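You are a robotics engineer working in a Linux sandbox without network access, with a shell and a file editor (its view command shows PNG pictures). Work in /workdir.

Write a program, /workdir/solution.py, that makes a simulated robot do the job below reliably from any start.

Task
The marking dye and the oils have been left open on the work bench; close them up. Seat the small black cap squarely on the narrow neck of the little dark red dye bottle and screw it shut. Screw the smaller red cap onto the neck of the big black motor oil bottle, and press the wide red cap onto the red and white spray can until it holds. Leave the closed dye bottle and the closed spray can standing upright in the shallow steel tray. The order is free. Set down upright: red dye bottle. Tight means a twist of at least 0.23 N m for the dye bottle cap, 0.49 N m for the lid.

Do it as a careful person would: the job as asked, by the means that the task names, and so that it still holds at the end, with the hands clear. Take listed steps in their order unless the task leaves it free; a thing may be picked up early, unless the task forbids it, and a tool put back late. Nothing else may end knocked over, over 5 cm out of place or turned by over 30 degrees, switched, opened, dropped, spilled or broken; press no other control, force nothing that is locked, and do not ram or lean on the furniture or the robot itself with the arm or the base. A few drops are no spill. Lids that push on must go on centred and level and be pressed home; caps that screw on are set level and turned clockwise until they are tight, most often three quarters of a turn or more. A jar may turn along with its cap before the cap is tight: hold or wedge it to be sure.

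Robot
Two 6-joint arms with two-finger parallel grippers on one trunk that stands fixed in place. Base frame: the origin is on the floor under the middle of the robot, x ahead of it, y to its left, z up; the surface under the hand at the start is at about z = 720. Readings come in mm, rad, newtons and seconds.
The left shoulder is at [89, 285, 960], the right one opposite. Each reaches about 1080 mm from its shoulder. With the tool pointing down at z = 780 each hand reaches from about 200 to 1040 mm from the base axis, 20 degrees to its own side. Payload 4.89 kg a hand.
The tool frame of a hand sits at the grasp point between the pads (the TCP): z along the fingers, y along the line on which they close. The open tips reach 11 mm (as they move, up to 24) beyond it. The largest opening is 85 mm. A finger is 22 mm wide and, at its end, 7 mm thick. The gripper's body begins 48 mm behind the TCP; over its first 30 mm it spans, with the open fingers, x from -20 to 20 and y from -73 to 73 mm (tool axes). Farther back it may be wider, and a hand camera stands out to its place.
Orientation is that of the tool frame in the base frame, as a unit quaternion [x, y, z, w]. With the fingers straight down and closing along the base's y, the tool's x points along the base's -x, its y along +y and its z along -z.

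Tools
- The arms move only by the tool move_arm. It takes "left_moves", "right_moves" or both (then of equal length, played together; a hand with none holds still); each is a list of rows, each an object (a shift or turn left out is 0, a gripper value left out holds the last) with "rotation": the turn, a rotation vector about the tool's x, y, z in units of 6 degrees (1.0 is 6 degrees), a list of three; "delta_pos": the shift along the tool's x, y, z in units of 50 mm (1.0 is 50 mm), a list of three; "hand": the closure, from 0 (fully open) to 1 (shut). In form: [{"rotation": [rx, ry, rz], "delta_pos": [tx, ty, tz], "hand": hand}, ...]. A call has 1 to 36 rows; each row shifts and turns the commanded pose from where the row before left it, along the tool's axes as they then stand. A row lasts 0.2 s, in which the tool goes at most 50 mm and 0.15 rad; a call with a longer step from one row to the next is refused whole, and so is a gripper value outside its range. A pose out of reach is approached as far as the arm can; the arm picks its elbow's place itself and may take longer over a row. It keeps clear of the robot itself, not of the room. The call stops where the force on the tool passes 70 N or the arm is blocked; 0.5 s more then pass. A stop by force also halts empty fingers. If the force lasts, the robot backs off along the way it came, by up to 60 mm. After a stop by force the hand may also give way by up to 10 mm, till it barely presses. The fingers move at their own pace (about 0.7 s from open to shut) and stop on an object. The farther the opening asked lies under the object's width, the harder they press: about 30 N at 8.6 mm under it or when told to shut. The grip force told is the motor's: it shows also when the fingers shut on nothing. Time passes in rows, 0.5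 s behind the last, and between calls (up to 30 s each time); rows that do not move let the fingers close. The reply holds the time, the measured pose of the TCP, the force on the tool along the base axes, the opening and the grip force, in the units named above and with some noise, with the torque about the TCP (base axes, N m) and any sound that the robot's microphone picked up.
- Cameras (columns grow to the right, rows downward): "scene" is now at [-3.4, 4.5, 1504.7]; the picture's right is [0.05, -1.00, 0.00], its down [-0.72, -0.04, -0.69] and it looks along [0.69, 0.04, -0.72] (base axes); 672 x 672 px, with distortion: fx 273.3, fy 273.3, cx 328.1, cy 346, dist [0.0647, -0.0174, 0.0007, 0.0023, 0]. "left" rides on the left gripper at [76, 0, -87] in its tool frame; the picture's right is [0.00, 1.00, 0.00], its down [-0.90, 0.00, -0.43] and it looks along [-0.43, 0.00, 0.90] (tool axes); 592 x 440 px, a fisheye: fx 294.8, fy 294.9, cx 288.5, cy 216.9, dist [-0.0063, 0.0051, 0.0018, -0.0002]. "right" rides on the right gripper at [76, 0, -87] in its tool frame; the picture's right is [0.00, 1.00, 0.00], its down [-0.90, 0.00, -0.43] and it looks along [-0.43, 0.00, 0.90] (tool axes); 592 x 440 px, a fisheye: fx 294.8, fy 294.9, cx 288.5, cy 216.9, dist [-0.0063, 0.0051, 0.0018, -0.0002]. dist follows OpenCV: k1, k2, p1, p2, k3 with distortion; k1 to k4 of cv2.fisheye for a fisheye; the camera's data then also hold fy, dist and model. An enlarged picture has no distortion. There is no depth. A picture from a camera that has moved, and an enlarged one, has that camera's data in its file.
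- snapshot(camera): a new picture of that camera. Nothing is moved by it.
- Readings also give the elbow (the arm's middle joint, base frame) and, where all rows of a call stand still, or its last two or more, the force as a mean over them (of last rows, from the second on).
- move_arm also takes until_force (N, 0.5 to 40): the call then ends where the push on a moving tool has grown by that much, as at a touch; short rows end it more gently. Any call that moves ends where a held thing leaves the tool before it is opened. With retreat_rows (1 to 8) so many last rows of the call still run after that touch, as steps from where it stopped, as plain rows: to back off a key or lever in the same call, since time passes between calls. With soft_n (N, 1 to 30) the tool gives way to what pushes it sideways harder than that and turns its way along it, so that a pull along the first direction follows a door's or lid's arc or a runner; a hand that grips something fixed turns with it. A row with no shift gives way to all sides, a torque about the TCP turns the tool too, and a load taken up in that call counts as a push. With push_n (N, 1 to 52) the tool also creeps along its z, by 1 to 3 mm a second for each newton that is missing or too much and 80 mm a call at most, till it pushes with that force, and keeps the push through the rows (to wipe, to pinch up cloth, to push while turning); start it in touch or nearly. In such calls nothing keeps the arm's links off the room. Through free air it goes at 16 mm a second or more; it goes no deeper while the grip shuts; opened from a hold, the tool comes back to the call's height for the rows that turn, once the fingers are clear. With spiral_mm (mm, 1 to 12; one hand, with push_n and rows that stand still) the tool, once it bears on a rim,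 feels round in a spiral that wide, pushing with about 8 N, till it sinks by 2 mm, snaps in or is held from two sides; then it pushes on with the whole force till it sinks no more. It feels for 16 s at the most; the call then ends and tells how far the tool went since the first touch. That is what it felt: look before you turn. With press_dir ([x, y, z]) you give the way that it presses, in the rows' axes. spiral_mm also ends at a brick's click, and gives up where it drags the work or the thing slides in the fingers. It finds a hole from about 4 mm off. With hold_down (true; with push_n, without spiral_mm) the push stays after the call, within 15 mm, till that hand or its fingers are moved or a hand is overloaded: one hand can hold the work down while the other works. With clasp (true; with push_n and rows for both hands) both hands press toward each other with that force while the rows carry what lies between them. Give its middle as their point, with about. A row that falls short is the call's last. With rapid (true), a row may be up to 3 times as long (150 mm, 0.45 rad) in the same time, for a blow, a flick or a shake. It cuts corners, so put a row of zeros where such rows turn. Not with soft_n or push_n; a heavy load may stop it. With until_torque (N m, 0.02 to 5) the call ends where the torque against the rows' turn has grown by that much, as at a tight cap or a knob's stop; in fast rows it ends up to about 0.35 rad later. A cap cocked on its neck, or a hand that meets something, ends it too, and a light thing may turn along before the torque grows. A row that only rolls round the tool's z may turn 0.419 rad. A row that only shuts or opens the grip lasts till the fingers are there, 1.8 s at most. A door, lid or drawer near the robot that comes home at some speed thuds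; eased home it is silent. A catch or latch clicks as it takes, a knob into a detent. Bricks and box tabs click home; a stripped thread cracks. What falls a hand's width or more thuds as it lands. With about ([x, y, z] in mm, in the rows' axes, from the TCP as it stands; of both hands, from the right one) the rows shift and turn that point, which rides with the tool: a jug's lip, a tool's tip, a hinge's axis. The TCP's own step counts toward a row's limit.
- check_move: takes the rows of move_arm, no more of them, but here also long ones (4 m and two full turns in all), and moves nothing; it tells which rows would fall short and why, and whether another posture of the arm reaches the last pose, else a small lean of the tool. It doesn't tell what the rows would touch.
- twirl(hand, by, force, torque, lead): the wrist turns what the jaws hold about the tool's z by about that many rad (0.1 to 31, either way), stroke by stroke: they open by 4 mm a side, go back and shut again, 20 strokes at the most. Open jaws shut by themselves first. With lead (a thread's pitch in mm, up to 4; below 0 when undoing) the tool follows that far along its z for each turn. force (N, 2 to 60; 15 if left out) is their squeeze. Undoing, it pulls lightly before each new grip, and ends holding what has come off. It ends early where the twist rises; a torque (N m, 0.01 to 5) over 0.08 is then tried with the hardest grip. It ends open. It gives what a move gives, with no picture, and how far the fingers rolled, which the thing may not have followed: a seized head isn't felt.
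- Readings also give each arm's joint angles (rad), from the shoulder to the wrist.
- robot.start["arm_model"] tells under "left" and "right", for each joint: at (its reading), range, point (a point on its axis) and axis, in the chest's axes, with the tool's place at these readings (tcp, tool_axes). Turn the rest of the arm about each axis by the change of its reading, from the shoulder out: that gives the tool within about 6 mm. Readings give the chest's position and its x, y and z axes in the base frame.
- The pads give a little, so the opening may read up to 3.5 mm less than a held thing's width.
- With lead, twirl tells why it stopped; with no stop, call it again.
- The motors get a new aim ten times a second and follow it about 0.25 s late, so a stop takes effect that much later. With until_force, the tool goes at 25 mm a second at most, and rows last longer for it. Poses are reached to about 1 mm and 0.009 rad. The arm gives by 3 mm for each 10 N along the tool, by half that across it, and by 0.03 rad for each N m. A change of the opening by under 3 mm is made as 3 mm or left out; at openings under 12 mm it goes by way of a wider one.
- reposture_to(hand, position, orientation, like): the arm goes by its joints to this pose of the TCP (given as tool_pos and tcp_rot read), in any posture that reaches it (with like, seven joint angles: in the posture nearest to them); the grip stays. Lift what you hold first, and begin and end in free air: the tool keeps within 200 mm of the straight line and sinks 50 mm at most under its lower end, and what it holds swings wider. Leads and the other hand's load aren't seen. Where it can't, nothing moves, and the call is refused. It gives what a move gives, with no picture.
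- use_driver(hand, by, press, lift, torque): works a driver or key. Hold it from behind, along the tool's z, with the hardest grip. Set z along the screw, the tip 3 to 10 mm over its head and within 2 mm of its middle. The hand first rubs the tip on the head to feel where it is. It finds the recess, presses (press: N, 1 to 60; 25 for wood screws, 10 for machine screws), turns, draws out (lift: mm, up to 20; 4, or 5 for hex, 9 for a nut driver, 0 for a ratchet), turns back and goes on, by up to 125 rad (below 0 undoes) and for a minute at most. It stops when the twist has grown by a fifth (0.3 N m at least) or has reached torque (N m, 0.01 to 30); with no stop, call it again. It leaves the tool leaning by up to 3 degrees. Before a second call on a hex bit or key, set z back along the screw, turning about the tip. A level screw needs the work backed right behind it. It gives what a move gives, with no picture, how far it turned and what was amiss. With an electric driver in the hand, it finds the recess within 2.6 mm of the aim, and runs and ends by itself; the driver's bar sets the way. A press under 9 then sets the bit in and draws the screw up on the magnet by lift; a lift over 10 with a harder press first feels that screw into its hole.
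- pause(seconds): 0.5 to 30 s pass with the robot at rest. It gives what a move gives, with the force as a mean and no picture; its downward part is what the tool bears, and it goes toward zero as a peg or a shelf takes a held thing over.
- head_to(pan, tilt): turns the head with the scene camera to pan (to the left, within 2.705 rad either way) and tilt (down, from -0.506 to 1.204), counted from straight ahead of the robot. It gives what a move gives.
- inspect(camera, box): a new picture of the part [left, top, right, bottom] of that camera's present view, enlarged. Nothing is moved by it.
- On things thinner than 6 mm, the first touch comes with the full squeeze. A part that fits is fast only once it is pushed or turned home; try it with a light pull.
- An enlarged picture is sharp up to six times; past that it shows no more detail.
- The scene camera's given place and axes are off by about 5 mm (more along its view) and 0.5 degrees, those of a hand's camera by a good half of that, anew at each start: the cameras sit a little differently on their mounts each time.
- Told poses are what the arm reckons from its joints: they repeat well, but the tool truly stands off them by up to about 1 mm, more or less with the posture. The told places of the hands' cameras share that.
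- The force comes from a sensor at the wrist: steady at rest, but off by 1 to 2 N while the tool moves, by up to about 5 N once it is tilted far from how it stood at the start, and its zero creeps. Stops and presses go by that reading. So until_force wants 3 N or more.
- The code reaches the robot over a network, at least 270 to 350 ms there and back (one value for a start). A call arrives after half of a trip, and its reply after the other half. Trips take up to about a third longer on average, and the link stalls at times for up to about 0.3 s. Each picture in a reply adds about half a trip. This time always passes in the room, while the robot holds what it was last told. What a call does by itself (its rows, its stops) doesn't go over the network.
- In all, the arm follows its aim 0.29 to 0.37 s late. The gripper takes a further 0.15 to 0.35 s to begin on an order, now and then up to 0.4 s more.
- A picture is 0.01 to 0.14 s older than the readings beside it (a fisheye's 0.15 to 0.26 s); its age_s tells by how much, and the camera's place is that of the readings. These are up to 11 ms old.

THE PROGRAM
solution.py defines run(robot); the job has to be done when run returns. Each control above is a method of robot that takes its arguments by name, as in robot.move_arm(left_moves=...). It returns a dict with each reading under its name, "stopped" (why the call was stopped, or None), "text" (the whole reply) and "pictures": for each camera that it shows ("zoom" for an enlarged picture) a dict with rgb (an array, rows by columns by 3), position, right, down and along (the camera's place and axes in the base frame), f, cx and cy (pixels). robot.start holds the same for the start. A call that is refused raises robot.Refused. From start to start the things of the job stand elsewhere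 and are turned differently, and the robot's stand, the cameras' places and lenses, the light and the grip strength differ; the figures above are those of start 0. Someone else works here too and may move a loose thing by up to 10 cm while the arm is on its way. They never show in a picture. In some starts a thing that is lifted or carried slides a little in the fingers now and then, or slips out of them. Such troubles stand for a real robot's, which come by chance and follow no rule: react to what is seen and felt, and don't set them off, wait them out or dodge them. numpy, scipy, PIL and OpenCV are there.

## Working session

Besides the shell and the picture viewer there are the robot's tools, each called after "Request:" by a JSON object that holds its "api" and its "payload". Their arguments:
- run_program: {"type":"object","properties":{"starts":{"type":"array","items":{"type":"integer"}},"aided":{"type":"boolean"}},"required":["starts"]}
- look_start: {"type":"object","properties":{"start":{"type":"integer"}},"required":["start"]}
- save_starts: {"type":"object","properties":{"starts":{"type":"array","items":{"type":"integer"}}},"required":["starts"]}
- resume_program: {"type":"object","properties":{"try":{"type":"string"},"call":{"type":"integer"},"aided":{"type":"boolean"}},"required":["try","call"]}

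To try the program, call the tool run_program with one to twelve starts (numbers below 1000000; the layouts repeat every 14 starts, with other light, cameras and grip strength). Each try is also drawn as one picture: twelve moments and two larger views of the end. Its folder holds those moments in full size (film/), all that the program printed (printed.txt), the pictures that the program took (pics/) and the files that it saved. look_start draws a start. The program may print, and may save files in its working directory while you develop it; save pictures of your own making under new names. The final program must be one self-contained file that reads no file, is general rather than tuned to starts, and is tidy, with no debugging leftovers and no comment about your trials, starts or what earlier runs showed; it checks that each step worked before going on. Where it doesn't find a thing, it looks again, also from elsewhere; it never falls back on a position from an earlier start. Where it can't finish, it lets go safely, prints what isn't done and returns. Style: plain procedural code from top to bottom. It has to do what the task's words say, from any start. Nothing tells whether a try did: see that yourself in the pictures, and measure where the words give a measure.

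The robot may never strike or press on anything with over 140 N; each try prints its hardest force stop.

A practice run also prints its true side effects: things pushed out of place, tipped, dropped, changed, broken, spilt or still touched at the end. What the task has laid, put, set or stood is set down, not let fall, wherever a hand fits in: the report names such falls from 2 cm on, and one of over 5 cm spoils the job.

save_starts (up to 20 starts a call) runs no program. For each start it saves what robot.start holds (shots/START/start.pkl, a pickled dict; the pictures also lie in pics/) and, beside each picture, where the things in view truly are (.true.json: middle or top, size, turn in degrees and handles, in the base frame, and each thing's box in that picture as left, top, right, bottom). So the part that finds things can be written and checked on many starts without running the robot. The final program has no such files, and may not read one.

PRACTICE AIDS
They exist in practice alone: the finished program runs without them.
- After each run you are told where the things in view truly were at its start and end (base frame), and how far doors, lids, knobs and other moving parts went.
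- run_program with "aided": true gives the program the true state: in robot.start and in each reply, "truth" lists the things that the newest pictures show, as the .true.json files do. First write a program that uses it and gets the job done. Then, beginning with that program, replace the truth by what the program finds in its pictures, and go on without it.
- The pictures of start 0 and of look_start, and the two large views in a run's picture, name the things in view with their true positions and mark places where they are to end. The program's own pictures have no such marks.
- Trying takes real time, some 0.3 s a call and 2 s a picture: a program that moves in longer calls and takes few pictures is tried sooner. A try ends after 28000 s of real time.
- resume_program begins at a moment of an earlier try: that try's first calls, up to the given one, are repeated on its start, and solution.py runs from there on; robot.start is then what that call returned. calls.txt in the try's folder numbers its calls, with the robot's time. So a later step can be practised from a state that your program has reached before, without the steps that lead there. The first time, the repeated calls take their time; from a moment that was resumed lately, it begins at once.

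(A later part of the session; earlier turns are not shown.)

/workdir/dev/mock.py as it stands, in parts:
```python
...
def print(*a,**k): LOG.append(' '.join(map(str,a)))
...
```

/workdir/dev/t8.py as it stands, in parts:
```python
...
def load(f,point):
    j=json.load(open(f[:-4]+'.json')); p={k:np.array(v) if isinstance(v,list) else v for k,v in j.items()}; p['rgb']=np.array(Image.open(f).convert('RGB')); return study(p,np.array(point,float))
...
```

View /tmp/m1.png

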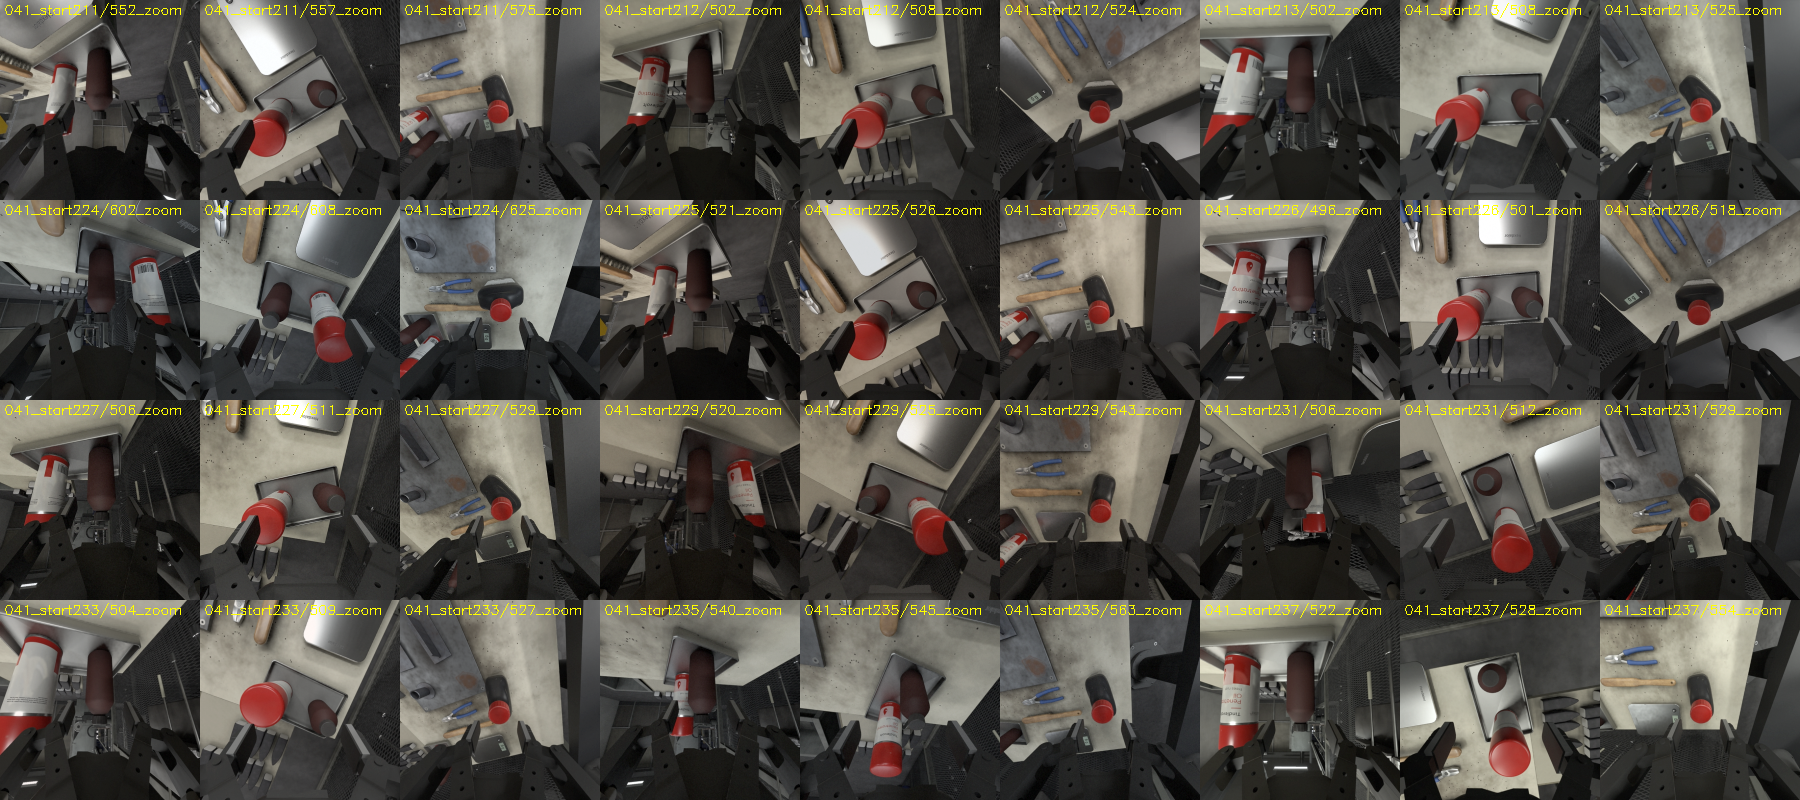

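Request:
{"api": "run_program", "payload": {"starts": [3001,4517,5230,6843,7456,8069,9682,12295,23908,34521,45134,56747]}}

```text
start 3001: the program ran to its end; ended at 1777 s after 938 calls; force stops 0; side effects: lubricant tipped; picture: runs/042_start3001/film.png
truly, at the start (base frame, mm): marking dye bottle middle [352.0, 244.0, 789.0], turned 35.0 degrees; steel parts tray middle [847.0, 251.0, 731.0], turned -81.0 degrees; motor oil bottle middle [428.0, 49.0, 831.0], turned 75.0 degrees; penetrating oil can middle [422.0, -363.0, 801.0], turned -84.0 degrees; bench scale tare button middle [522.0, 185.0, 739.0], slid to -0.0 (shut 0.0, open 2.0); bench scale middle [608.0, 240.0, 729.0], turned -90.0 degrees; steel tee bracket middle [565.0, -280.0, 757.0], turned -86.0 degrees; steel pipe foot middle [690.0, -150.0, 759.0], turned -90.0 degrees; wire brush middle [633.0, 65.0, 740.0], turned 0.0 degrees; steel base plate middle [695.0, -285.0, 736.0], turned -93.0 degrees; dye bottle cap middle [328.0, 150.0, 727.0], turned -90.0 degrees; pliers middle [650.0, -23.0, 728.0], turned 5.0 degrees; steel lug middle [810.0, -180.0, 735.0], turned -75.0 degrees; earth magnet middle [698.0, -426.0, 755.0], turned -115.0 degrees; lid middle [298.0, 50.0, 731.0], turned -90.0 degrees
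truly, at the end (base frame, mm): marking dye bottle middle [835.0, 306.0, 793.0], turned 36.0 degrees; steel parts tray middle [847.0, 251.0, 731.0], turned -81.0 degrees; motor oil bottle middle [429.0, 49.0, 831.0], turned 75.0 degrees; penetrating oil can middle [258.0, -422.0, 753.0], turned 61.0 degrees; steel tee bracket middle [565.0, -280.0, 757.0], turned -86.0 degrees
truly, parts that move: bench scale tare button slides from 0 (shut) to 2 (open) mm: -0 at the start, -0 to -0 on the way, -0 at the end; drive wheel turns from 0 (shut) to 360 (open) degrees: 0 at the start, 0 to 0 on the way, 0 at the end; torch trigger slides from 0 (shut) to 5 (open) mm: -0 at the start, -0 to -0 on the way, -0 at the end; bench grinder start button slides from 0 (shut) to 5 (open) mm: -0 at the start, -0 to -0 on the way, -0 at the end
stand_in_tray: the left hand was stopped: stopped in row 22 (left hand): the held thing left the tool; the commanded pose is now the measured one
undo_fall: the left hand has no room
undo_fall: the left hand has no room
undo_fall: the left hand has no room
undo_fall: the left hand has no room
undo_fall: the left hand has no room
undo_fall: the left hand has no room
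undo_fall: the left hand has no room
Not done: stand the spray can in the tray

start 4517: the program ran to its end; ended at 1069 s after 551 calls; force stops 0; side effects: none; picture: runs/042_start4517/film.png
truly, at the start (base frame, mm): marking dye bottle middle [388.0, 215.0, 789.0], turned -12.0 degrees; steel parts tray middle [844.0, 160.0, 731.0], turned -94.0 degrees; motor oil bottle middle [412.0, -117.0, 831.0], turned 82.0 degrees; penetrating oil can middle [228.0, -239.0, 801.0], turned -36.0 degrees; bench scale tare button middle [503.0, 135.0, 739.0], slid to -0.0 (shut 0.0, open 2.0); steel tee bracket middle [565.0, -330.0, 757.0], turned -86.0 degrees
truly, at the end (base frame, mm): marking dye bottle middle [853.0, 216.0, 793.0], turned -28.0 degrees; steel parts tray middle [844.0, 160.0, 731.0], turned -94.0 degrees; motor oil bottle middle [412.0, -118.0, 831.0], turned 82.0 degrees; penetrating oil can middle [842.0, 98.0, 805.0], turned 103.0 degrees; lid middle [412.0, -118.0, 936.0], turned 7.0 degrees; steel tee bracket middle [565.0, -330.0, 757.0], turned -86.0 degrees; worn dressing stone middle [815.0, 525.0, 1059.0], turned -65.0 degrees
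truly, parts that move: bench scale tare button slides from 0 (shut) to 2 (open) mm: -0 at the start, -0 to -0 on the way, -0 at the end
stand_in_tray: the can has slid down in the fingers

start 5230: the program ran to its end; ended at 931 s after 513 calls; force stops 0; side effects: none; picture: runs/042_start5230/film.png
truly, at the start (base frame, mm): marking dye bottle middle [312.0, 133.0, 789.0], turned 2.0 degrees; steel parts tray middle [831.0, 167.0, 731.0], turned -99.0 degrees; motor oil bottle middle [388.0, -51.0, 831.0], turned 26.0 degrees; penetrating oil can middle [310.0, -222.0, 801.0], turned 74.0 degrees; steel tee bracket middle [565.0, -280.0, 757.0], turned -86.0 degrees; bench scale middle [526.0, 240.0, 729.0], turned -90.0 degrees; worn dressing stone middle [815.0, 575.0, 1059.0], turned -65.0 degrees; steel base plate middle [695.0, -285.0, 736.0], turned -93.0 degrees; steel pipe foot middle [690.0, -150.0, 759.0], turned -90.0 degrees; bench scale tare button middle [440.0, 185.0, 739.0], slid to -0.0 (shut 0.0, open 2.0); earth magnet middle [698.0, -426.0, 755.0], turned -115.0 degrees; wire brush middle [551.0, 65.0, 740.0], turned 0.0 degrees; long tee wrench middle [803.0, 504.0, 790.0], turned -104.0 degrees; pliers middle [568.0, -23.0, 728.0], turned 5.0 degrees; steel lug middle [810.0, -180.0, 735.0], turned -75.0 degrees; middle tee wrench middle [880.0, 494.0, 805.0], turned -52.0 degrees
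truly, at the end (base frame, mm): marking dye bottle middle [842.0, 225.0, 793.0], turned -49.0 degrees; steel parts tray middle [831.0, 167.0, 731.0], turned -99.0 degrees; motor oil bottle middle [388.0, -50.0, 831.0], turned 26.0 degrees; penetrating oil can middle [825.0, 106.0, 805.0], turned -177.0 degrees; lid middle [388.0, -50.0, 936.0], turned 8.0 degrees; steel tee bracket middle [565.0, -280.0, 757.0], turned -86.0 degrees; worn dressing stone middle [815.0, 575.0, 1059.0], turned -65.0 degrees
truly, parts that move: bench scale tare button slides from 0 (shut) to 2 (open) mm: -0 at the start, -0 to -0 on the way, -0 at the end

start 6843: the program ran to its end; ended at 1038 s after 547 calls; force stops 0; side effects: none; picture: runs/042_start6843/film.png
truly, at the start (base frame, mm): marking dye bottle middle [464.0, 227.0, 789.0], turned -85.0 degrees; steel parts tray middle [968.0, 115.0, 731.0], turned 165.0 degrees; motor oil bottle middle [449.0, -20.0, 831.0], turned -80.0 degrees; penetrating oil can middle [388.0, -198.0, 801.0], turned -114.0 degrees; steel tee bracket middle [715.0, -280.0, 757.0], turned -86.0 degrees; bench scale tare button middle [571.0, 185.0, 739.0], slid to -0.0 (shut 0.0, open 2.0); bench scale middle [657.0, 240.0, 729.0], turned -90.0 degrees; dye bottle cap middle [377.0, 150.0, 727.0], turned -90.0 degrees
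truly, at the end (base frame, mm): marking dye bottle middle [909.0, 128.0, 793.0], turned -94.0 degrees; steel parts tray middle [968.0, 115.0, 731.0], turned 165.0 degrees; motor oil bottle middle [451.0, -20.0, 831.0], turned -80.0 degrees; penetrating oil can middle [1024.0, 98.0, 805.0], turned -73.0 degrees; lid middle [451.0, -20.0, 936.0], turned 7.0 degrees
truly, parts that move: bench scale tare button slides from 0 (shut) to 2 (open) mm: -0 at the start, -0 to -0 on the way, -0 at the end
stand_in_tray: the dye has slid down in the fingers

start 7456: the program ran to its end; ended at 977 s after 513 calls; force stops 0; side effects: none; picture: runs/042_start7456/film.png
truly, at the start (base frame, mm): marking dye bottle middle [312.0, 133.0, 789.0], turned 2.0 degrees; steel parts tray middle [831.0, 167.0, 731.0], turned -99.0 degrees; motor oil bottle middle [388.0, -51.0, 831.0], turned 26.0 degrees; penetrating oil can middle [310.0, -222.0, 801.0], turned 74.0 degrees; worn dressing stone middle [815.0, 575.0, 1059.0], turned -65.0 degrees; steel tee bracket middle [565.0, -280.0, 757.0], turned -86.0 degrees; bench scale middle [526.0, 240.0, 729.0], turned -90.0 degrees
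truly, at the end (base frame, mm): marking dye bottle middle [841.0, 222.0, 793.0], turned -57.0 degrees; steel parts tray middle [831.0, 167.0, 731.0], turned -99.0 degrees; motor oil bottle middle [386.0, -51.0, 831.0], turned 25.0 degrees; penetrating oil can middle [823.0, 110.0, 805.0], turned -176.0 degrees; lid middle [386.0, -51.0, 936.0], turned 7.0 degrees; steel tee bracket middle [565.0, -280.0, 757.0], turned -86.0 degrees
truly, parts that move: bench scale tare button slides from 0 (shut) to 2 (open) mm: -0 at the start, -0 to -0 on the way, -0 at the end

start 8069: the program ran to its end; ended at 1102 s after 582 calls; force stops 0; side effects: none; picture: runs/042_start8069/film.png
truly, at the start (base frame, mm): marking dye bottle middle [352.0, 244.0, 789.0], turned 35.0 degrees; steel parts tray middle [847.0, 251.0, 731.0], turned -81.0 degrees; motor oil bottle middle [428.0, 49.0, 831.0], turned 75.0 degrees; penetrating oil can middle [422.0, -363.0, 801.0], turned -84.0 degrees; steel tee bracket middle [565.0, -280.0, 757.0], turned -86.0 degrees; bench scale tare button middle [522.0, 185.0, 739.0], slid to -0.0 (shut 0.0, open 2.0); bench scale middle [608.0, 240.0, 729.0], turned -90.0 degrees; steel base plate middle [695.0, -285.0, 736.0], turned -93.0 degrees; steel pipe foot middle [690.0, -150.0, 759.0], turned -90.0 degrees; worn dressing stone middle [815.0, 575.0, 1059.0], turned -65.0 degrees
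truly, at the end (base frame, mm): marking dye bottle middle [859.0, 187.0, 793.0], turned 35.0 degrees; steel parts tray middle [847.0, 251.0, 731.0], turned -81.0 degrees; motor oil bottle middle [429.0, 49.0, 831.0], turned 74.0 degrees; penetrating oil can middle [839.0, 312.0, 805.0], turned 1.0 degrees; steel tee bracket middle [565.0, -280.0, 757.0], turned -86.0 degrees
truly, parts that move: bench scale tare button slides from 0 (shut) to 2 (open) mm: -0 at the start, -0 to -0 on the way, -0 at the end; drive wheel turns from 0 (shut) to 360 (open) degrees: 0 at the start, 0 to 0 on the way, 0 at the end; torch trigger slides from 0 (shut) to 5 (open) mm: -0 at the start, -0 to -0 on the way, -0 at the end
stand_in_tray: the left hand was stopped: stopped in row 6 (left hand): the held thing left the tool; the commanded pose is now the measured one

start 9682: the program ran to its end; ended at 984 s after 514 calls; force stops 0; side effects: none; picture: runs/042_start9682/film.png
truly, at the start (base frame, mm): marking dye bottle middle [312.0, 133.0, 789.0], turned 2.0 degrees; steel parts tray middle [831.0, 167.0, 731.0], turned -99.0 degrees; motor oil bottle middle [388.0, -51.0, 831.0], turned 26.0 degrees; penetrating oil can middle [310.0, -222.0, 801.0], turned 74.0 degrees; earth magnet middle [698.0, -426.0, 755.0], turned -115.0 degrees; steel base plate middle [695.0, -285.0, 736.0], turned -93.0 degrees; steel tee bracket middle [565.0, -280.0, 757.0], turned -86.0 degrees; drive wheel middle [700.0, -665.0, 850.0], turned to 0.0 degrees (shut 0.0, open 360.0); steel pipe foot middle [690.0, -150.0, 759.0], turned -90.0 degrees; angle iron offcut middle [825.0, -350.0, 735.0], turned -96.0 degrees; wire brush middle [551.0, 65.0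, 740.0], turned 0.0 degrees; bench scale middle [526.0, 240.0, 729.0], turned -90.0 degrees; bench scale tare button middle [440.0, 185.0, 739.0], slid to -0.0 (shut 0.0, open 2.0); steel lug middle [810.0, -180.0, 735.0], turned -75.0 degrees; quench pot middle [835.0, -575.0, 773.0], turned -90.0 degrees
truly, at the end (base frame, mm): marking dye bottle middle [840.0, 226.0, 793.0], turned -50.0 degrees; steel parts tray middle [831.0, 167.0, 731.0], turned -99.0 degrees; motor oil bottle middle [386.0, -50.0, 831.0], turned 25.0 degrees; penetrating oil can middle [825.0, 107.0, 805.0], turned -178.0 degrees; lid middle [386.0, -50.0, 936.0], turned 9.0 degrees; steel tee bracket middle [565.0, -280.0, 757.0], turned -86.0 degrees
truly, parts that move: drive wheel turns from 0 (shut) to 360 (open) degrees: 0 at the start, 0 to 0 on the way, 0 at the end; bench scale tare button slides from 0 (shut) to 2 (open) mm: -0 at the start, -0 to -0 on the way, -0 at the end

start 12295: the program ran to its end; ended at 957 s after 510 calls; force stops 0; side effects: none; picture: runs/042_start12295/film.png
truly, at the start (base frame, mm): marking dye bottle middle [293.0, 103.0, 789.0], turned 18.0 degrees; steel parts tray middle [797.0, 202.0, 731.0], turned 112.0 degrees; motor oil bottle middle [362.0, -115.0, 831.0], turned -65.0 degrees; penetrating oil can middle [259.0, -250.0, 801.0], turned -62.0 degrees; steel tee bracket middle [565.0, -330.0, 757.0], turned -86.0 degrees; steel base plate middle [695.0, -335.0, 736.0], turned -93.0 degrees; earth magnet middle [698.0, -476.0, 755.0], turned -115.0 degrees; steel pipe foot middle [690.0, -200.0, 759.0], turned -90.0 degrees; bench scale tare button middle [419.0, 135.0, 739.0], slid to -0.0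 (shut 0.0, open 2.0); wire brush middle [530.0, 15.0, 740.0], turned 0.0 degrees; bench scale middle [505.0, 190.0, 729.0], turned -90.0 degrees; pliers middle [547.0, -73.0, 728.0], turned 5.0 degrees; drive wheel middle [700.0, -715.0, 850.0], turned to 0.0 degrees (shut 0.0, open 360.0)
truly, at the end (base frame, mm): marking dye bottle middle [772.0, 255.0, 793.0], turned -12.0 degrees; steel parts tray middle [797.0, 202.0, 731.0], turned 112.0 degrees; motor oil bottle middle [363.0, -118.0, 831.0], turned -66.0 degrees; penetrating oil can middle [818.0, 144.0, 805.0], turned 94.0 degrees; lid middle [363.0, -118.0, 936.0], turned 17.0 degrees; steel tee bracket middle [565.0, -330.0, 757.0], turned -86.0 degrees; worn dressing stone middle [815.0, 525.0, 1059.0], turned -65.0 degrees
truly, parts that move: bench scale tare button slides from 0 (shut) to 2 (open) mm: -0 at the start, -0 to -0 on the way, -0 at the end; drive wheel turns from 0 (shut) to 360 (open) degrees: 0 at the start, 0 to 0 on the way, 0 at the end

start 23908: the program ran to its end; ended at 1460 s after 690 calls; force stops 0; side effects: wire brush tipped; lubricant tipped; wire brush was pushed out of place; picture: runs/042_start23908/film.png
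truly, at the start (base frame, mm): marking dye bottle middle [293.0, 159.0, 789.0], turned -167.0 degrees; steel parts tray middle [830.0, 156.0, 731.0], turned -179.0 degrees; motor oil bottle middle [349.0, -44.0, 831.0], turned 87.0 degrees; penetrating oil can middle [415.0, -371.0, 801.0], turned 88.0 degrees; steel tee bracket middle [565.0, -380.0, 757.0], turned -86.0 degrees; steel pipe foot middle [690.0, -250.0, 759.0], turned -90.0 degrees; steel base plate middle [695.0, -385.0, 736.0], turned -93.0 degrees; bench scale tare button middle [508.0, 85.0, 739.0], slid to -0.0 (shut 0.0, open 2.0); bench scale middle [594.0, 140.0, 729.0], turned -90.0 degrees; pliers middle [636.0, -123.0, 728.0], turned 5.0 degrees; wire brush middle [619.0, -35.0, 740.0], turned 0.0 degrees; earth magnet middle [698.0, -526.0, 755.0], turned -115.0 degrees; steel lug middle [810.0, -280.0, 735.0], turned -75.0 degrees; lid middle [294.0, -190.0, 743.0], turned -90.0 degrees
truly, at the end (base frame, mm): marking dye bottle middle [888.0, 149.0, 793.0], turned -168.0 degrees; steel parts tray middle [830.0, 156.0, 731.0], turned -179.0 degrees; motor oil bottle middle [348.0, -44.0, 831.0], turned 87.0 degrees; penetrating oil can middle [426.0, -87.0, 753.0], turned 11.0 degrees; steel tee bracket middle [565.0, -380.0, 757.0], turned -86.0 degrees; lid middle [348.0, -44.0, 936.0], turned 6.0 degrees; worn dressing stone middle [815.0, 475.0, 1059.0], turned -65.0 degrees
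truly, parts that move: bench scale tare button slides from 0 (shut) to 2 (open) mm: -0 at the start, -0 to -0 on the way, -0 at the end; drive wheel turns from 0 (shut) to 360 (open) degrees: 0 at the start, 0 to 0 on the way, 0 at the end
stand_in_tray: the left hand was stopped: stopped in row 15 (left hand): the held thing left the tool; the commanded pose is now the measured one
undo_fall: the left hand has no room
undo_fall: the left hand has no room
undo_fall: the left hand has no room
undo_fall: the left hand has no room
undo_fall: the left hand has no room
undo_fall: the left hand has no room
undo_fall: the left hand has no room
Not done: stand the spray can in the tray

start 34521: the program ran to its end; ended at 967 s after 500 calls; force stops 0; side effects: none; picture: runs/042_start34521/film.png
truly, at the start (base frame, mm): marking dye bottle middle [464.0, 227.0, 789.0], turned -85.0 degrees; steel parts tray middle [968.0, 115.0, 731.0], turned 165.0 degrees; motor oil bottle middle [449.0, -20.0, 831.0], turned -80.0 degrees; penetrating oil can middle [388.0, -198.0, 801.0], turned -114.0 degrees; bench scale tare button middle [571.0, 185.0, 739.0], slid to -0.0 (shut 0.0, open 2.0); lid middle [357.0, -90.0, 743.0], turned -90.0 degrees
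truly, at the end (base frame, mm): marking dye bottle middle [913.0, 132.0, 793.0], turned -86.0 degrees; steel parts tray middle [968.0, 115.0, 731.0], turned 165.0 degrees; motor oil bottle middle [449.0, -21.0, 831.0], turned -81.0 degrees; penetrating oil can middle [1023.0, 100.0, 805.0], turned -73.0 degrees; lid middle [449.0, -21.0, 936.0], turned 6.0 degrees
truly, parts that move: bench scale tare button slides from 0 (shut) to 2 (open) mm: -0 at the start, -0 to -0 on the way, -0 at the end

start 45134: the program ran to its end; ended at 939 s after 507 calls; force stops 0; side effects: none; picture: runs/042_start45134/film.png
truly, at the start (base frame, mm): marking dye bottle middle [318.0, 268.0, 789.0], turned 28.0 degrees; steel parts tray middle [898.0, 152.0, 731.0], turned 101.0 degrees; motor oil bottle middle [424.0, 53.0, 831.0], turned 144.0 degrees; penetrating oil can middle [413.0, -102.0, 801.0], turned -155.0 degrees; worn dressing stone middle [865.0, 575.0, 1059.0], turned -65.0 degrees; lid middle [310.0, -44.0, 743.0], turned -90.0 degrees; bench scale tare button middle [524.0, 231.0, 739.0], slid to -0.0 (shut 0.0, open 2.0); bench scale middle [610.0, 286.0, 729.0], turned -90.0 degrees
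truly, at the end (base frame, mm): marking dye bottle middle [885.0, 211.0, 793.0], turned -33.0 degrees; steel parts tray middle [898.0, 152.0, 731.0], turned 101.0 degrees; motor oil bottle middle [422.0, 54.0, 831.0], turned 144.0 degrees; penetrating oil can middle [909.0, 100.0, 805.0], turned 175.0 degrees; steel tee bracket middle [615.0, -280.0, 757.0], turned -86.0 degrees
truly, parts that move: bench scale tare button slides from 0 (shut) to 2 (open) mm: -0 at the start, -0 to -0 on the way, -0 at the end

start 56747: the program ran to its end; ended at 999 s after 513 calls; force stops 0; side effects: none; picture: runs/042_start56747/film.png
truly, at the start (base frame, mm): marking dye bottle middle [352.0, 244.0, 789.0], turned 35.0 degrees; steel parts tray middle [847.0, 251.0, 731.0], turned -81.0 degrees; motor oil bottle middle [428.0, 49.0, 831.0], turned 75.0 degrees; penetrating oil can middle [422.0, -363.0, 801.0], turned -84.0 degrees; bench scale tare button middle [522.0, 185.0, 739.0], slid to -0.0 (shut 0.0, open 2.0); steel tee bracket middle [565.0, -280.0, 757.0], turned -86.0 degrees; steel pipe foot middle [690.0, -150.0, 759.0], turned -90.0 degrees; bench scale middle [608.0, 240.0, 729.0], turned -90.0 degrees; pliers middle [650.0, -23.0, 728.0], turned 5.0 degrees; wire brush middle [633.0, 65.0, 740.0], turned 0.0 degrees; steel base plate middle [695.0, -285.0, 736.0], turned -93.0 degrees; lid middle [308.0, -90.0, 743.0], turned -90.0 degrees; dye bottle cap middle [328.0, 150.0, 727.0], turned -90.0 degrees
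truly, at the end (base frame, mm): marking dye bottle middle [859.0, 191.0, 793.0], turned 34.0 degrees; steel parts tray middle [847.0, 251.0, 731.0], turned -81.0 degrees; motor oil bottle middle [429.0, 49.0, 831.0], turned 74.0 degrees; penetrating oil can middle [836.0, 307.0, 805.0], turned -15.0 degrees; steel tee bracket middle [565.0, -280.0, 757.0], turned -86.0 degrees
truly, parts that move: bench scale tare button slides from 0 (shut) to 2 (open) mm: -0 at the start, -0 to -0 on the way, -0 at the end; drive wheel turns from 0 (shut) to 360 (open) degrees: 0 at the start, 0 to 0 on the way, 0 at the end; torch trigger slides from 0 (shut) to 5 (open) mm: -0 at the start, -0 to -0 on the way, -0 at the end; bench grinder start button slides from 0 (shut) to 5 (open) mm: -0 at the start, -0 to -0 on the way, -0 at the end
```

View /workdir/runs/042_start23908/film.png

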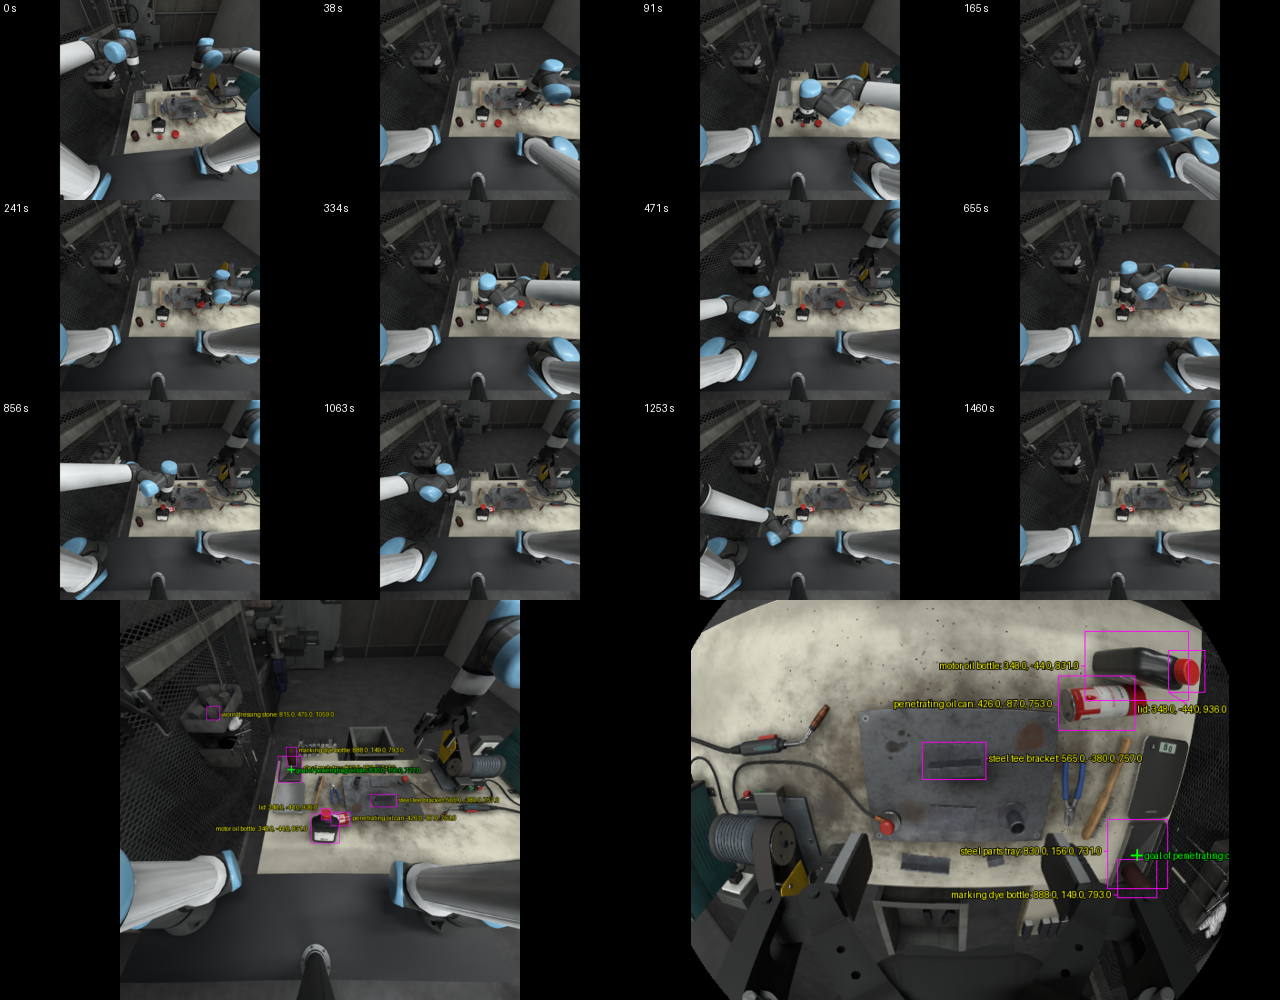

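```bash
cd /workdir && cat dev/zl.py; python - <<'E'
import glob,json
for s in (3001,23908):
    d=f'runs/042_start{s}'
    fs=sorted(glob.glob(d+'/pics/*_zoom.png'))
    print(s,len(fs))
    print(' '.join('%s:%s'%(f.split('/')[-1][:3],','.join('%d'%v for v in json.load(open(f[:-3]+'json'))['position'])) for f in fs if 280<int(f.split('/')[-1][:3])<470))
E
```

```text
# lists the zoom pictures of a run with time and camera place
import sys,glob,json,numpy as np
d=sys.argv[1]; t0,t1=map(float,sys.argv[2:4])
T=[float(l.split()[1]) for l in open(d+'/calls.txt') if 'inspect' in l]; F=sorted(glob.glob(d+'/pics/*_zoom.png'),key=lambda f:int(f.split('/')[-1].split('_')[0]))
for t,f in zip(T,F):
    if t0<=t<=t1:
        j=json.load(open(f[:-4]+'.json')); print('%.0f'%t,f.split('/')[-1][:-9],np.round(j['position']).astype(int),np.round(j['along'],2),'yaw %.0f'%np.degrees(np.arctan2(-j['right'][0],j['right'][1])))
3001 140
286:-11,0,1493 287:-11,0,1493 293:350,243,1048 296:352,245,1050 304:328,150,994 308:327,151,993 312:289,216,902 323:351,245,1050 357:-11,0,1493 358:-11,0,1493 363:786,240,1068 373:421,-362,1071 376:422,-363,1071 382:285,-248,848 387:330,-286,809 390:331,-286,823 393:330,-286,838 396:330,-286,854 399:330,-286,868 402:329,-286,884 405:330,-285,897 409:329,-287,914 412:331,-286,929 424:-11,0,1493 425:-11,0,1493 431:344,220,1301 438:344,-29,1298 445:345,-280,1299
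23908 120
303:-11,0,1493 304:-11,0,1493 309:770,161,1066 319:416,-370,1071 322:415,-371,1070 329:506,-214,843 333:476,-267,809 336:475,-267,822 339:476,-267,838 342:476,-267,855 345:475,-267,869 349:475,-267,884 352:477,-267,899 355:476,-267,914 358:475,-267,929 370:-11,0,1493 371:-11,0,1493 376:345,219,1299 384:344,-30,1299 390:420,-76,1071 393:421,-77,1071 403:423,-79,1071 406:424,-78,1071 412:-11,0,1493 413:-11,0,1493 418:344,220,1301 426:423,-78,1072 429:423,-78,1072 434:-11,0,1493 435:-11,0,1493 441:345,219,1299 448:423,-79,1072 451:423,-79,1072 457:-11,0,1493 458:-11,0,1493 463:346,218,1300
```

```bash
cd /workdir && for s in 3001 23908; do d=runs/042_start$s; echo == $s; python dev/zl.py $d 500 720 | head -40; done; sed -n 392,412p runs/042_start3001/calls.txt; echo; sed -n 342,362p runs/042_start23908/calls.txt; cat dev/mock.py
```

```text
== 3001
506 312 [290 217 903] [ 0.21 -0.37 -0.9 ] yaw -60
525 323 [ 352  245 1050] [ 0.22 -0.37 -0.9 ] yaw -60
582 357 [ -11    0 1494] [ 0.58  0.   -0.81] yaw -180
583 358 [ -11    0 1494] [ 0.58  0.   -0.81] yaw -180
591 363 [ 786  240 1068] [ 0.18 -0.   -0.98] yaw 0
604 373 [ 421 -362 1071] [ 0.43 -0.   -0.9 ] yaw -0
613 376 [ 423 -363 1071] [-0.43  0.   -0.9 ] yaw -180
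630 382 [ 285 -249  848] [ 0.77 -0.64 -0.08] yaw -40
638 387 [ 331 -286  809] [ 0.76 -0.65 -0.07] yaw -40
643 390 [ 331 -287  823] [ 0.76 -0.65 -0.07] yaw -40
648 393 [ 330 -286  839] [ 0.76 -0.65 -0.07] yaw -40
652 396 [ 330 -287  854] [ 0.77 -0.64 -0.07] yaw -40
656 399 [ 330 -286  869] [ 0.76 -0.65 -0.07] yaw -40
661 402 [ 330 -286  884] [ 0.76 -0.65 -0.07] yaw -40
665 405 [ 331 -286  897] [ 0.76 -0.65 -0.06] yaw -40
670 409 [ 330 -287  914] [ 0.76 -0.64 -0.07] yaw -40
674 412 [ 331 -286  929] [ 0.76 -0.65 -0.07] yaw -40
696 424 [ -11    0 1494] [ 0.58  0.   -0.81] yaw -180
707 425 [ -11    0 1494] [ 0.58  0.   -0.81] yaw -180
717 431 [ 344  220 1301] [ 0.01 -0.   -1.  ] yaw 0
== 23908
508 322 [ 416 -372 1071] [-0.43 -0.   -0.9 ] yaw -180
524 329 [ 507 -214  843] [-0.5  -0.86 -0.08] yaw -120
533 333 [ 476 -267  809] [-0.5  -0.86 -0.08] yaw -120
537 336 [ 476 -268  823] [-0.5  -0.86 -0.07] yaw -120
542 339 [ 476 -267  839] [-0.5  -0.86 -0.07] yaw -120
546 342 [ 476 -267  855] [-0.5  -0.86 -0.09] yaw -120
550 345 [ 476 -268  869] [-0.5  -0.86 -0.08] yaw -120
554 349 [ 475 -268  884] [-0.5  -0.86 -0.08] yaw -120
558 352 [ 477 -268  899] [-0.5  -0.86 -0.08] yaw -120
562 355 [ 476 -267  915] [-0.5  -0.86 -0.08] yaw -120
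567 358 [ 476 -268  930] [-0.5  -0.86 -0.08] yaw -120
587 370 [ -11    0 1494] [ 0.58 -0.   -0.81] yaw 180
598 371 [ -11    0 1494] [ 0.58 -0.   -0.81] yaw 180
608 376 [ 346  219 1300] [ 0.01  0.01 -1.  ] yaw 0
622 384 [ 344  -30 1299] [ 0.01  0.   -1.  ] yaw 0
633 390 [ 420  -76 1071] [ 0.4  -0.15 -0.9 ] yaw -20
642 393 [ 421  -77 1072] [-0.4   0.15 -0.9 ] yaw 160
670 403 [ 424  -79 1072] [ 0.41 -0.14 -0.9 ] yaw -20
679 406 [ 424  -78 1072] [-0.41  0.14 -0.9 ] yaw 160
690 412 [ -11    0 1494] [ 0.58 -0.   -0.81] yaw 180
702 413 [ -11    0 1494] [ 0.58 -0.   -0.81] yaw 180
712 418 [ 345  220 1301] [ 0.01 -0.   -1.  ] yaw -0
392 731.1 s inspect
393 736.4 s check_move
394 739.9 s move_arm
395 741.1 s move_arm
396 741.6 s check_move
397 742.1 s check_move
398 744.4 s move_arm
399 744.7 s inspect
400 749.6 s check_move
401 749.9 s check_move
402 750.3 s check_move
403 750.8 s check_move
404 751.3 s check_move
405 751.7 s check_move
406 752.2 s check_move
407 752.6 s check_move
408 753.0 s check_move
409 753.4 s check_move
410 753.8 s check_move
411 754.2 s check_move
412 754.6 s check_move

342 621.9 s inspect
343 627.0 s check_move
344 627.4 s check_move
345 630.8 s move_arm
346 631.2 s check_move
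347 632.4 s move_arm
348 632.7 s inspect
349 633.5 s check_move
350 641.5 s move_arm
351 641.9 s inspect
352 654.6 s move_arm
353 655.0 s check_move
354 661.6 s move_arm
355 662.0 s check_move
356 662.4 s check_move
357 667.6 s move_arm
358 668.0 s check_move
359 669.2 s move_arm
360 669.6 s inspect
361 670.3 s check_move
362 678.3 s move_arm
# kinematic stand-in: runs the job's planning without the simulator
import sys, json, time, traceback, builtins
src=''.join(open(f).read() for f in ('src/a_head.py','src/b_arm.py','src/c_move.py','src/d_see.py','src/e_look.py','src/f_job.py'))
exec(compile(src,'sol','exec'))
def key_of(t):
    if t['name'] == 'lid': return 'can cap' if max(t['size']) > 60 else 'oil cap'
    return {'dye bottle cap':'dye cap','marking dye bottle':'dye','motor oil bottle':'oil','steel parts tray':'tray','penetrating oil can':'can'}.get(t['name'])
CAPS={0:(471,150),1:(230,145),3:(225,100),4:(294,100),5:(328,150),7:(368,150),8:(246,150),9:(309,100),10:(314,50),12:(330,196)}
CAPS.update({int(k):v for k,v in json.load(open('dev/caps.json')).items()})
def layout(s):
    P={}
    for t in json.load(open(f'shots/{s}/pics/000_scene.true.json'))['things']:
        k=key_of(t)
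        if k: P[k]=np.array([*t['centre'][:2],t['yaw']],float)
    x,y=CAPS[s%14]
    P.update({'dye cap':np.array([x,y,0.]),'oil cap':np.array([x-30,y-100,0.]),'can cap':np.array([x-20,y-240,0.])})
    return P
class Mock:
    class Refused(Exception): pass
    def __init__(s):
        s.p={h:np.array(PARKED[h][:3]) for h in SIDE}; s.R={h:tool_axes(np.array(PARKED[h])) for h in SIDE}; s.w={h:85. for h in SIDE}; s.t=0; s.n=0; s.start=s.reply()
    def reply(s):
        s.n+=1
        r={'stopped':None,'text':'','time_s':s.t,'pictures':{'scene':{}}}
        for h in SIDE: r.update({h+'_tool_pos':s.p[h].copy(),h+'_tcp_rot':Rotation.from_matrix(s.R[h]).as_quat(),h+'_gripper_width':s.w[h],h+'_ft_force':[0,0,0],h+'_torque':[0,0,9.0*(W.get('turn',0)>265)],h+'_grip_force':0})
        return r
    def move_arm(s,**k):
        for h in SIDE:
            for row in k.get(h+'_moves',[]):
                d=50*np.array(row.get('delta_pos',[0,0,0.])); w=6*np.array(row.get('rotation',[0,0,0.]))
                assert np.linalg.norm(d)<=50 and np.linalg.norm(w)<=8.6,(d,w)
                s.p[h]=s.p[h]+s.R[h]@d; s.R[h]=s.R[h]@Rotation.from_rotvec(w,degrees=True).as_matrix(); s.t+=0.2
                if 'hand' in row: s.w[h]=85*(1-row['hand'])
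        s.t+=1
        return s.reply()
    def check_move(s,**k): return {'text':''}
    def head_to(s,**k): return s.reply()
    def snapshot(s,**k): return s.reply()
    def pause(s,seconds): s.t+=seconds; return s.reply()
LOG=[]; W={}; FALLEN=set(); DROP={}
def print(*a,**k): LOG.append(' '.join(map(str,a)))
def zoom(camera,point,spread): state['robot'].t+=1; return {}
def find(picture,look,spots,reach=32):
    n=look.replace('closed ','').replace('fallen ','')
    if n in W and ('fallen' in look)==(n in FALLEN) and np.abs(np.array(spots)-W[n][:2]).max(axis=1).min()<reach+6: return 0.9,W[n].copy()
    return 0.1,np.array([*spots[0],0.])
def centre_of_rings(picture,look,place): return place
def is_gripping(hand,name):
    if name in FALLEN and state['held']: return False
    set_opening(hand,WIDTH[name]); return True
def press_home(hand,free): return True
def holds_in_pull(hand,free): return True
def confirm(hand,name): pass
def is_upturned(hand,cap): return False
def red_strip(*a): pass
def slide_in(*a): return 0, False
def locate_tray(): view_from('left', foot_of('tray', 22), (15, 0, -15), 330.0)
def wrap(name, after):
    f = globals()[name]
    def g(*a, **k):
        r = f(*a, **k); after(r, *a, **k); return r
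    g.__name__ = name; globals()[name] = g
wrap('note_grip',lambda _,h,r:(W.pop(r['name']),FALLEN.discard(r['name']),LOG.append('%s%.0f/%.0f'%(h[0],r['tilt'],r['height']) if 'cap' not in r['name'] else '%s%.0f'%(h[0],r['tilt']))))
wrap('leave_standing',lambda r,h,g:W.update({g['name']:state['places'][g['name']].copy()}))
wrap('go_to_best',lambda r,h,st,gaps,cost=0.0,load=():len(st)>2 and LOG.append('g%.0f'%[g for g,p in zip(gaps,st[0]) if np.allclose(p,r[0])][0]))
wrap('route',lambda r,*a,**k:holds_vessel() and r[1] is not None and LOG.append('[z%.0f gap%.0f n%d]'%(max(c[2] for c in r[1]),r[0],len(r[1]))))
wrap('move_aside',lambda r,*a:LOG.append('aside'))
wrap('workable_plan',lambda r,v:W.update(turn=0))
wrap('turn_until_tight',lambda r,h,v,f,stroke,sl:LOG.append('%s %s/%d'%(v,h[0],stroke)))
lift0=lift
def lift(hand,name):
    g=lift0(hand,name)
    if name in DROP:
        rng=DROP.pop(name); p=foot_in(hand,g)[:2]
        for i in range(500):
            q=np.array([*(p+rng.normal(size=2)*110),rng.uniform(0,360)]); ax=np.array([np.cos(np.radians(q[2])),np.sin(np.radians(q[2]))])
            pts=np.c_[q[:2]+np.linspace(-55,55,5)[:,None]*ax,np.full(5,730.)]
            if pts[:,0].min()>195 and q[0]<700 and -420<q[1]<330 and all(prism_distance(pts,W[k],BULK[k][0]).min()>36 for k in W if k!='turn'): break
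        W[name]=q; FALLEN.add(name); LOG.append('DROP%s'%q.round()); set_opening(hand,0); raise RuntimeError('dropped')
    return g
feel0=feel
def feel(hand,goal,force,step=4.0):
    if force==4.0: feel0(hand,raised(goal,20),force,step); return True
    feel0(hand,goal,force,step); return False
roll0=roll
def roll(hand,by,pace,**o):
    by=min(by,max(1,270-W['turn'])); W['turn']+=by; return roll0(hand,by,pace)[0],W['turn']>260
def trial(P):
    W.clear(); W.update({k:v.copy() for k,v in P.items()}); m=Mock(); state.clear(); LOG.clear(); t=time.time()
    run(m); res='FAIL' if any('Not done' in l for l in LOG) else 'ok'
    return '%s %s sim %.0f calls %d cpu %.0f'%(res,LOG,m.t,m.n,time.time()-t)
def shaken(s):
    P=layout(s%14)
    if s<14: return P,''
    rng=np.random.default_rng(s); n=rng.choice(['dye','can','dye cap','oil cap','can cap','dye','can','oil']); x0=P['oil cap'][0]
    for i in range(200):
        a=rng.uniform(0,6.28); q=P[n]+[*(rng.uniform(40,100)*np.array([np.cos(a),np.sin(a)])),0]
        r=BULK[n][0][1]
        if q[0]<max(x0-20,200) or q[0]>max(P[k][0] for k in('dye','can','oil'))+30 or q[1]>330: continue
        if all(prism_distance(np.array([*q[:2],720.]),P[k],BULK[k][0])>r+25 for k in P if k!=n): P[n]=q; return P,'%s->%s'%(n,q[:2].round())
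    return P,'same'
if __name__=='__main__':
    for s in (range(*map(int,sys.argv[1].split(':'))) if ':' in sys.argv[1] else map(int,sys.argv[1:])):
        P,note=shaken(s if s<1000 else s%14); FALLEN.clear(); DROP.update({n:np.random.default_rng(s+k) for k,n in enumerate(('can','dye'))} if s>=1000 else {}); builtins.print(s,note,trial(P),flush=True)
```

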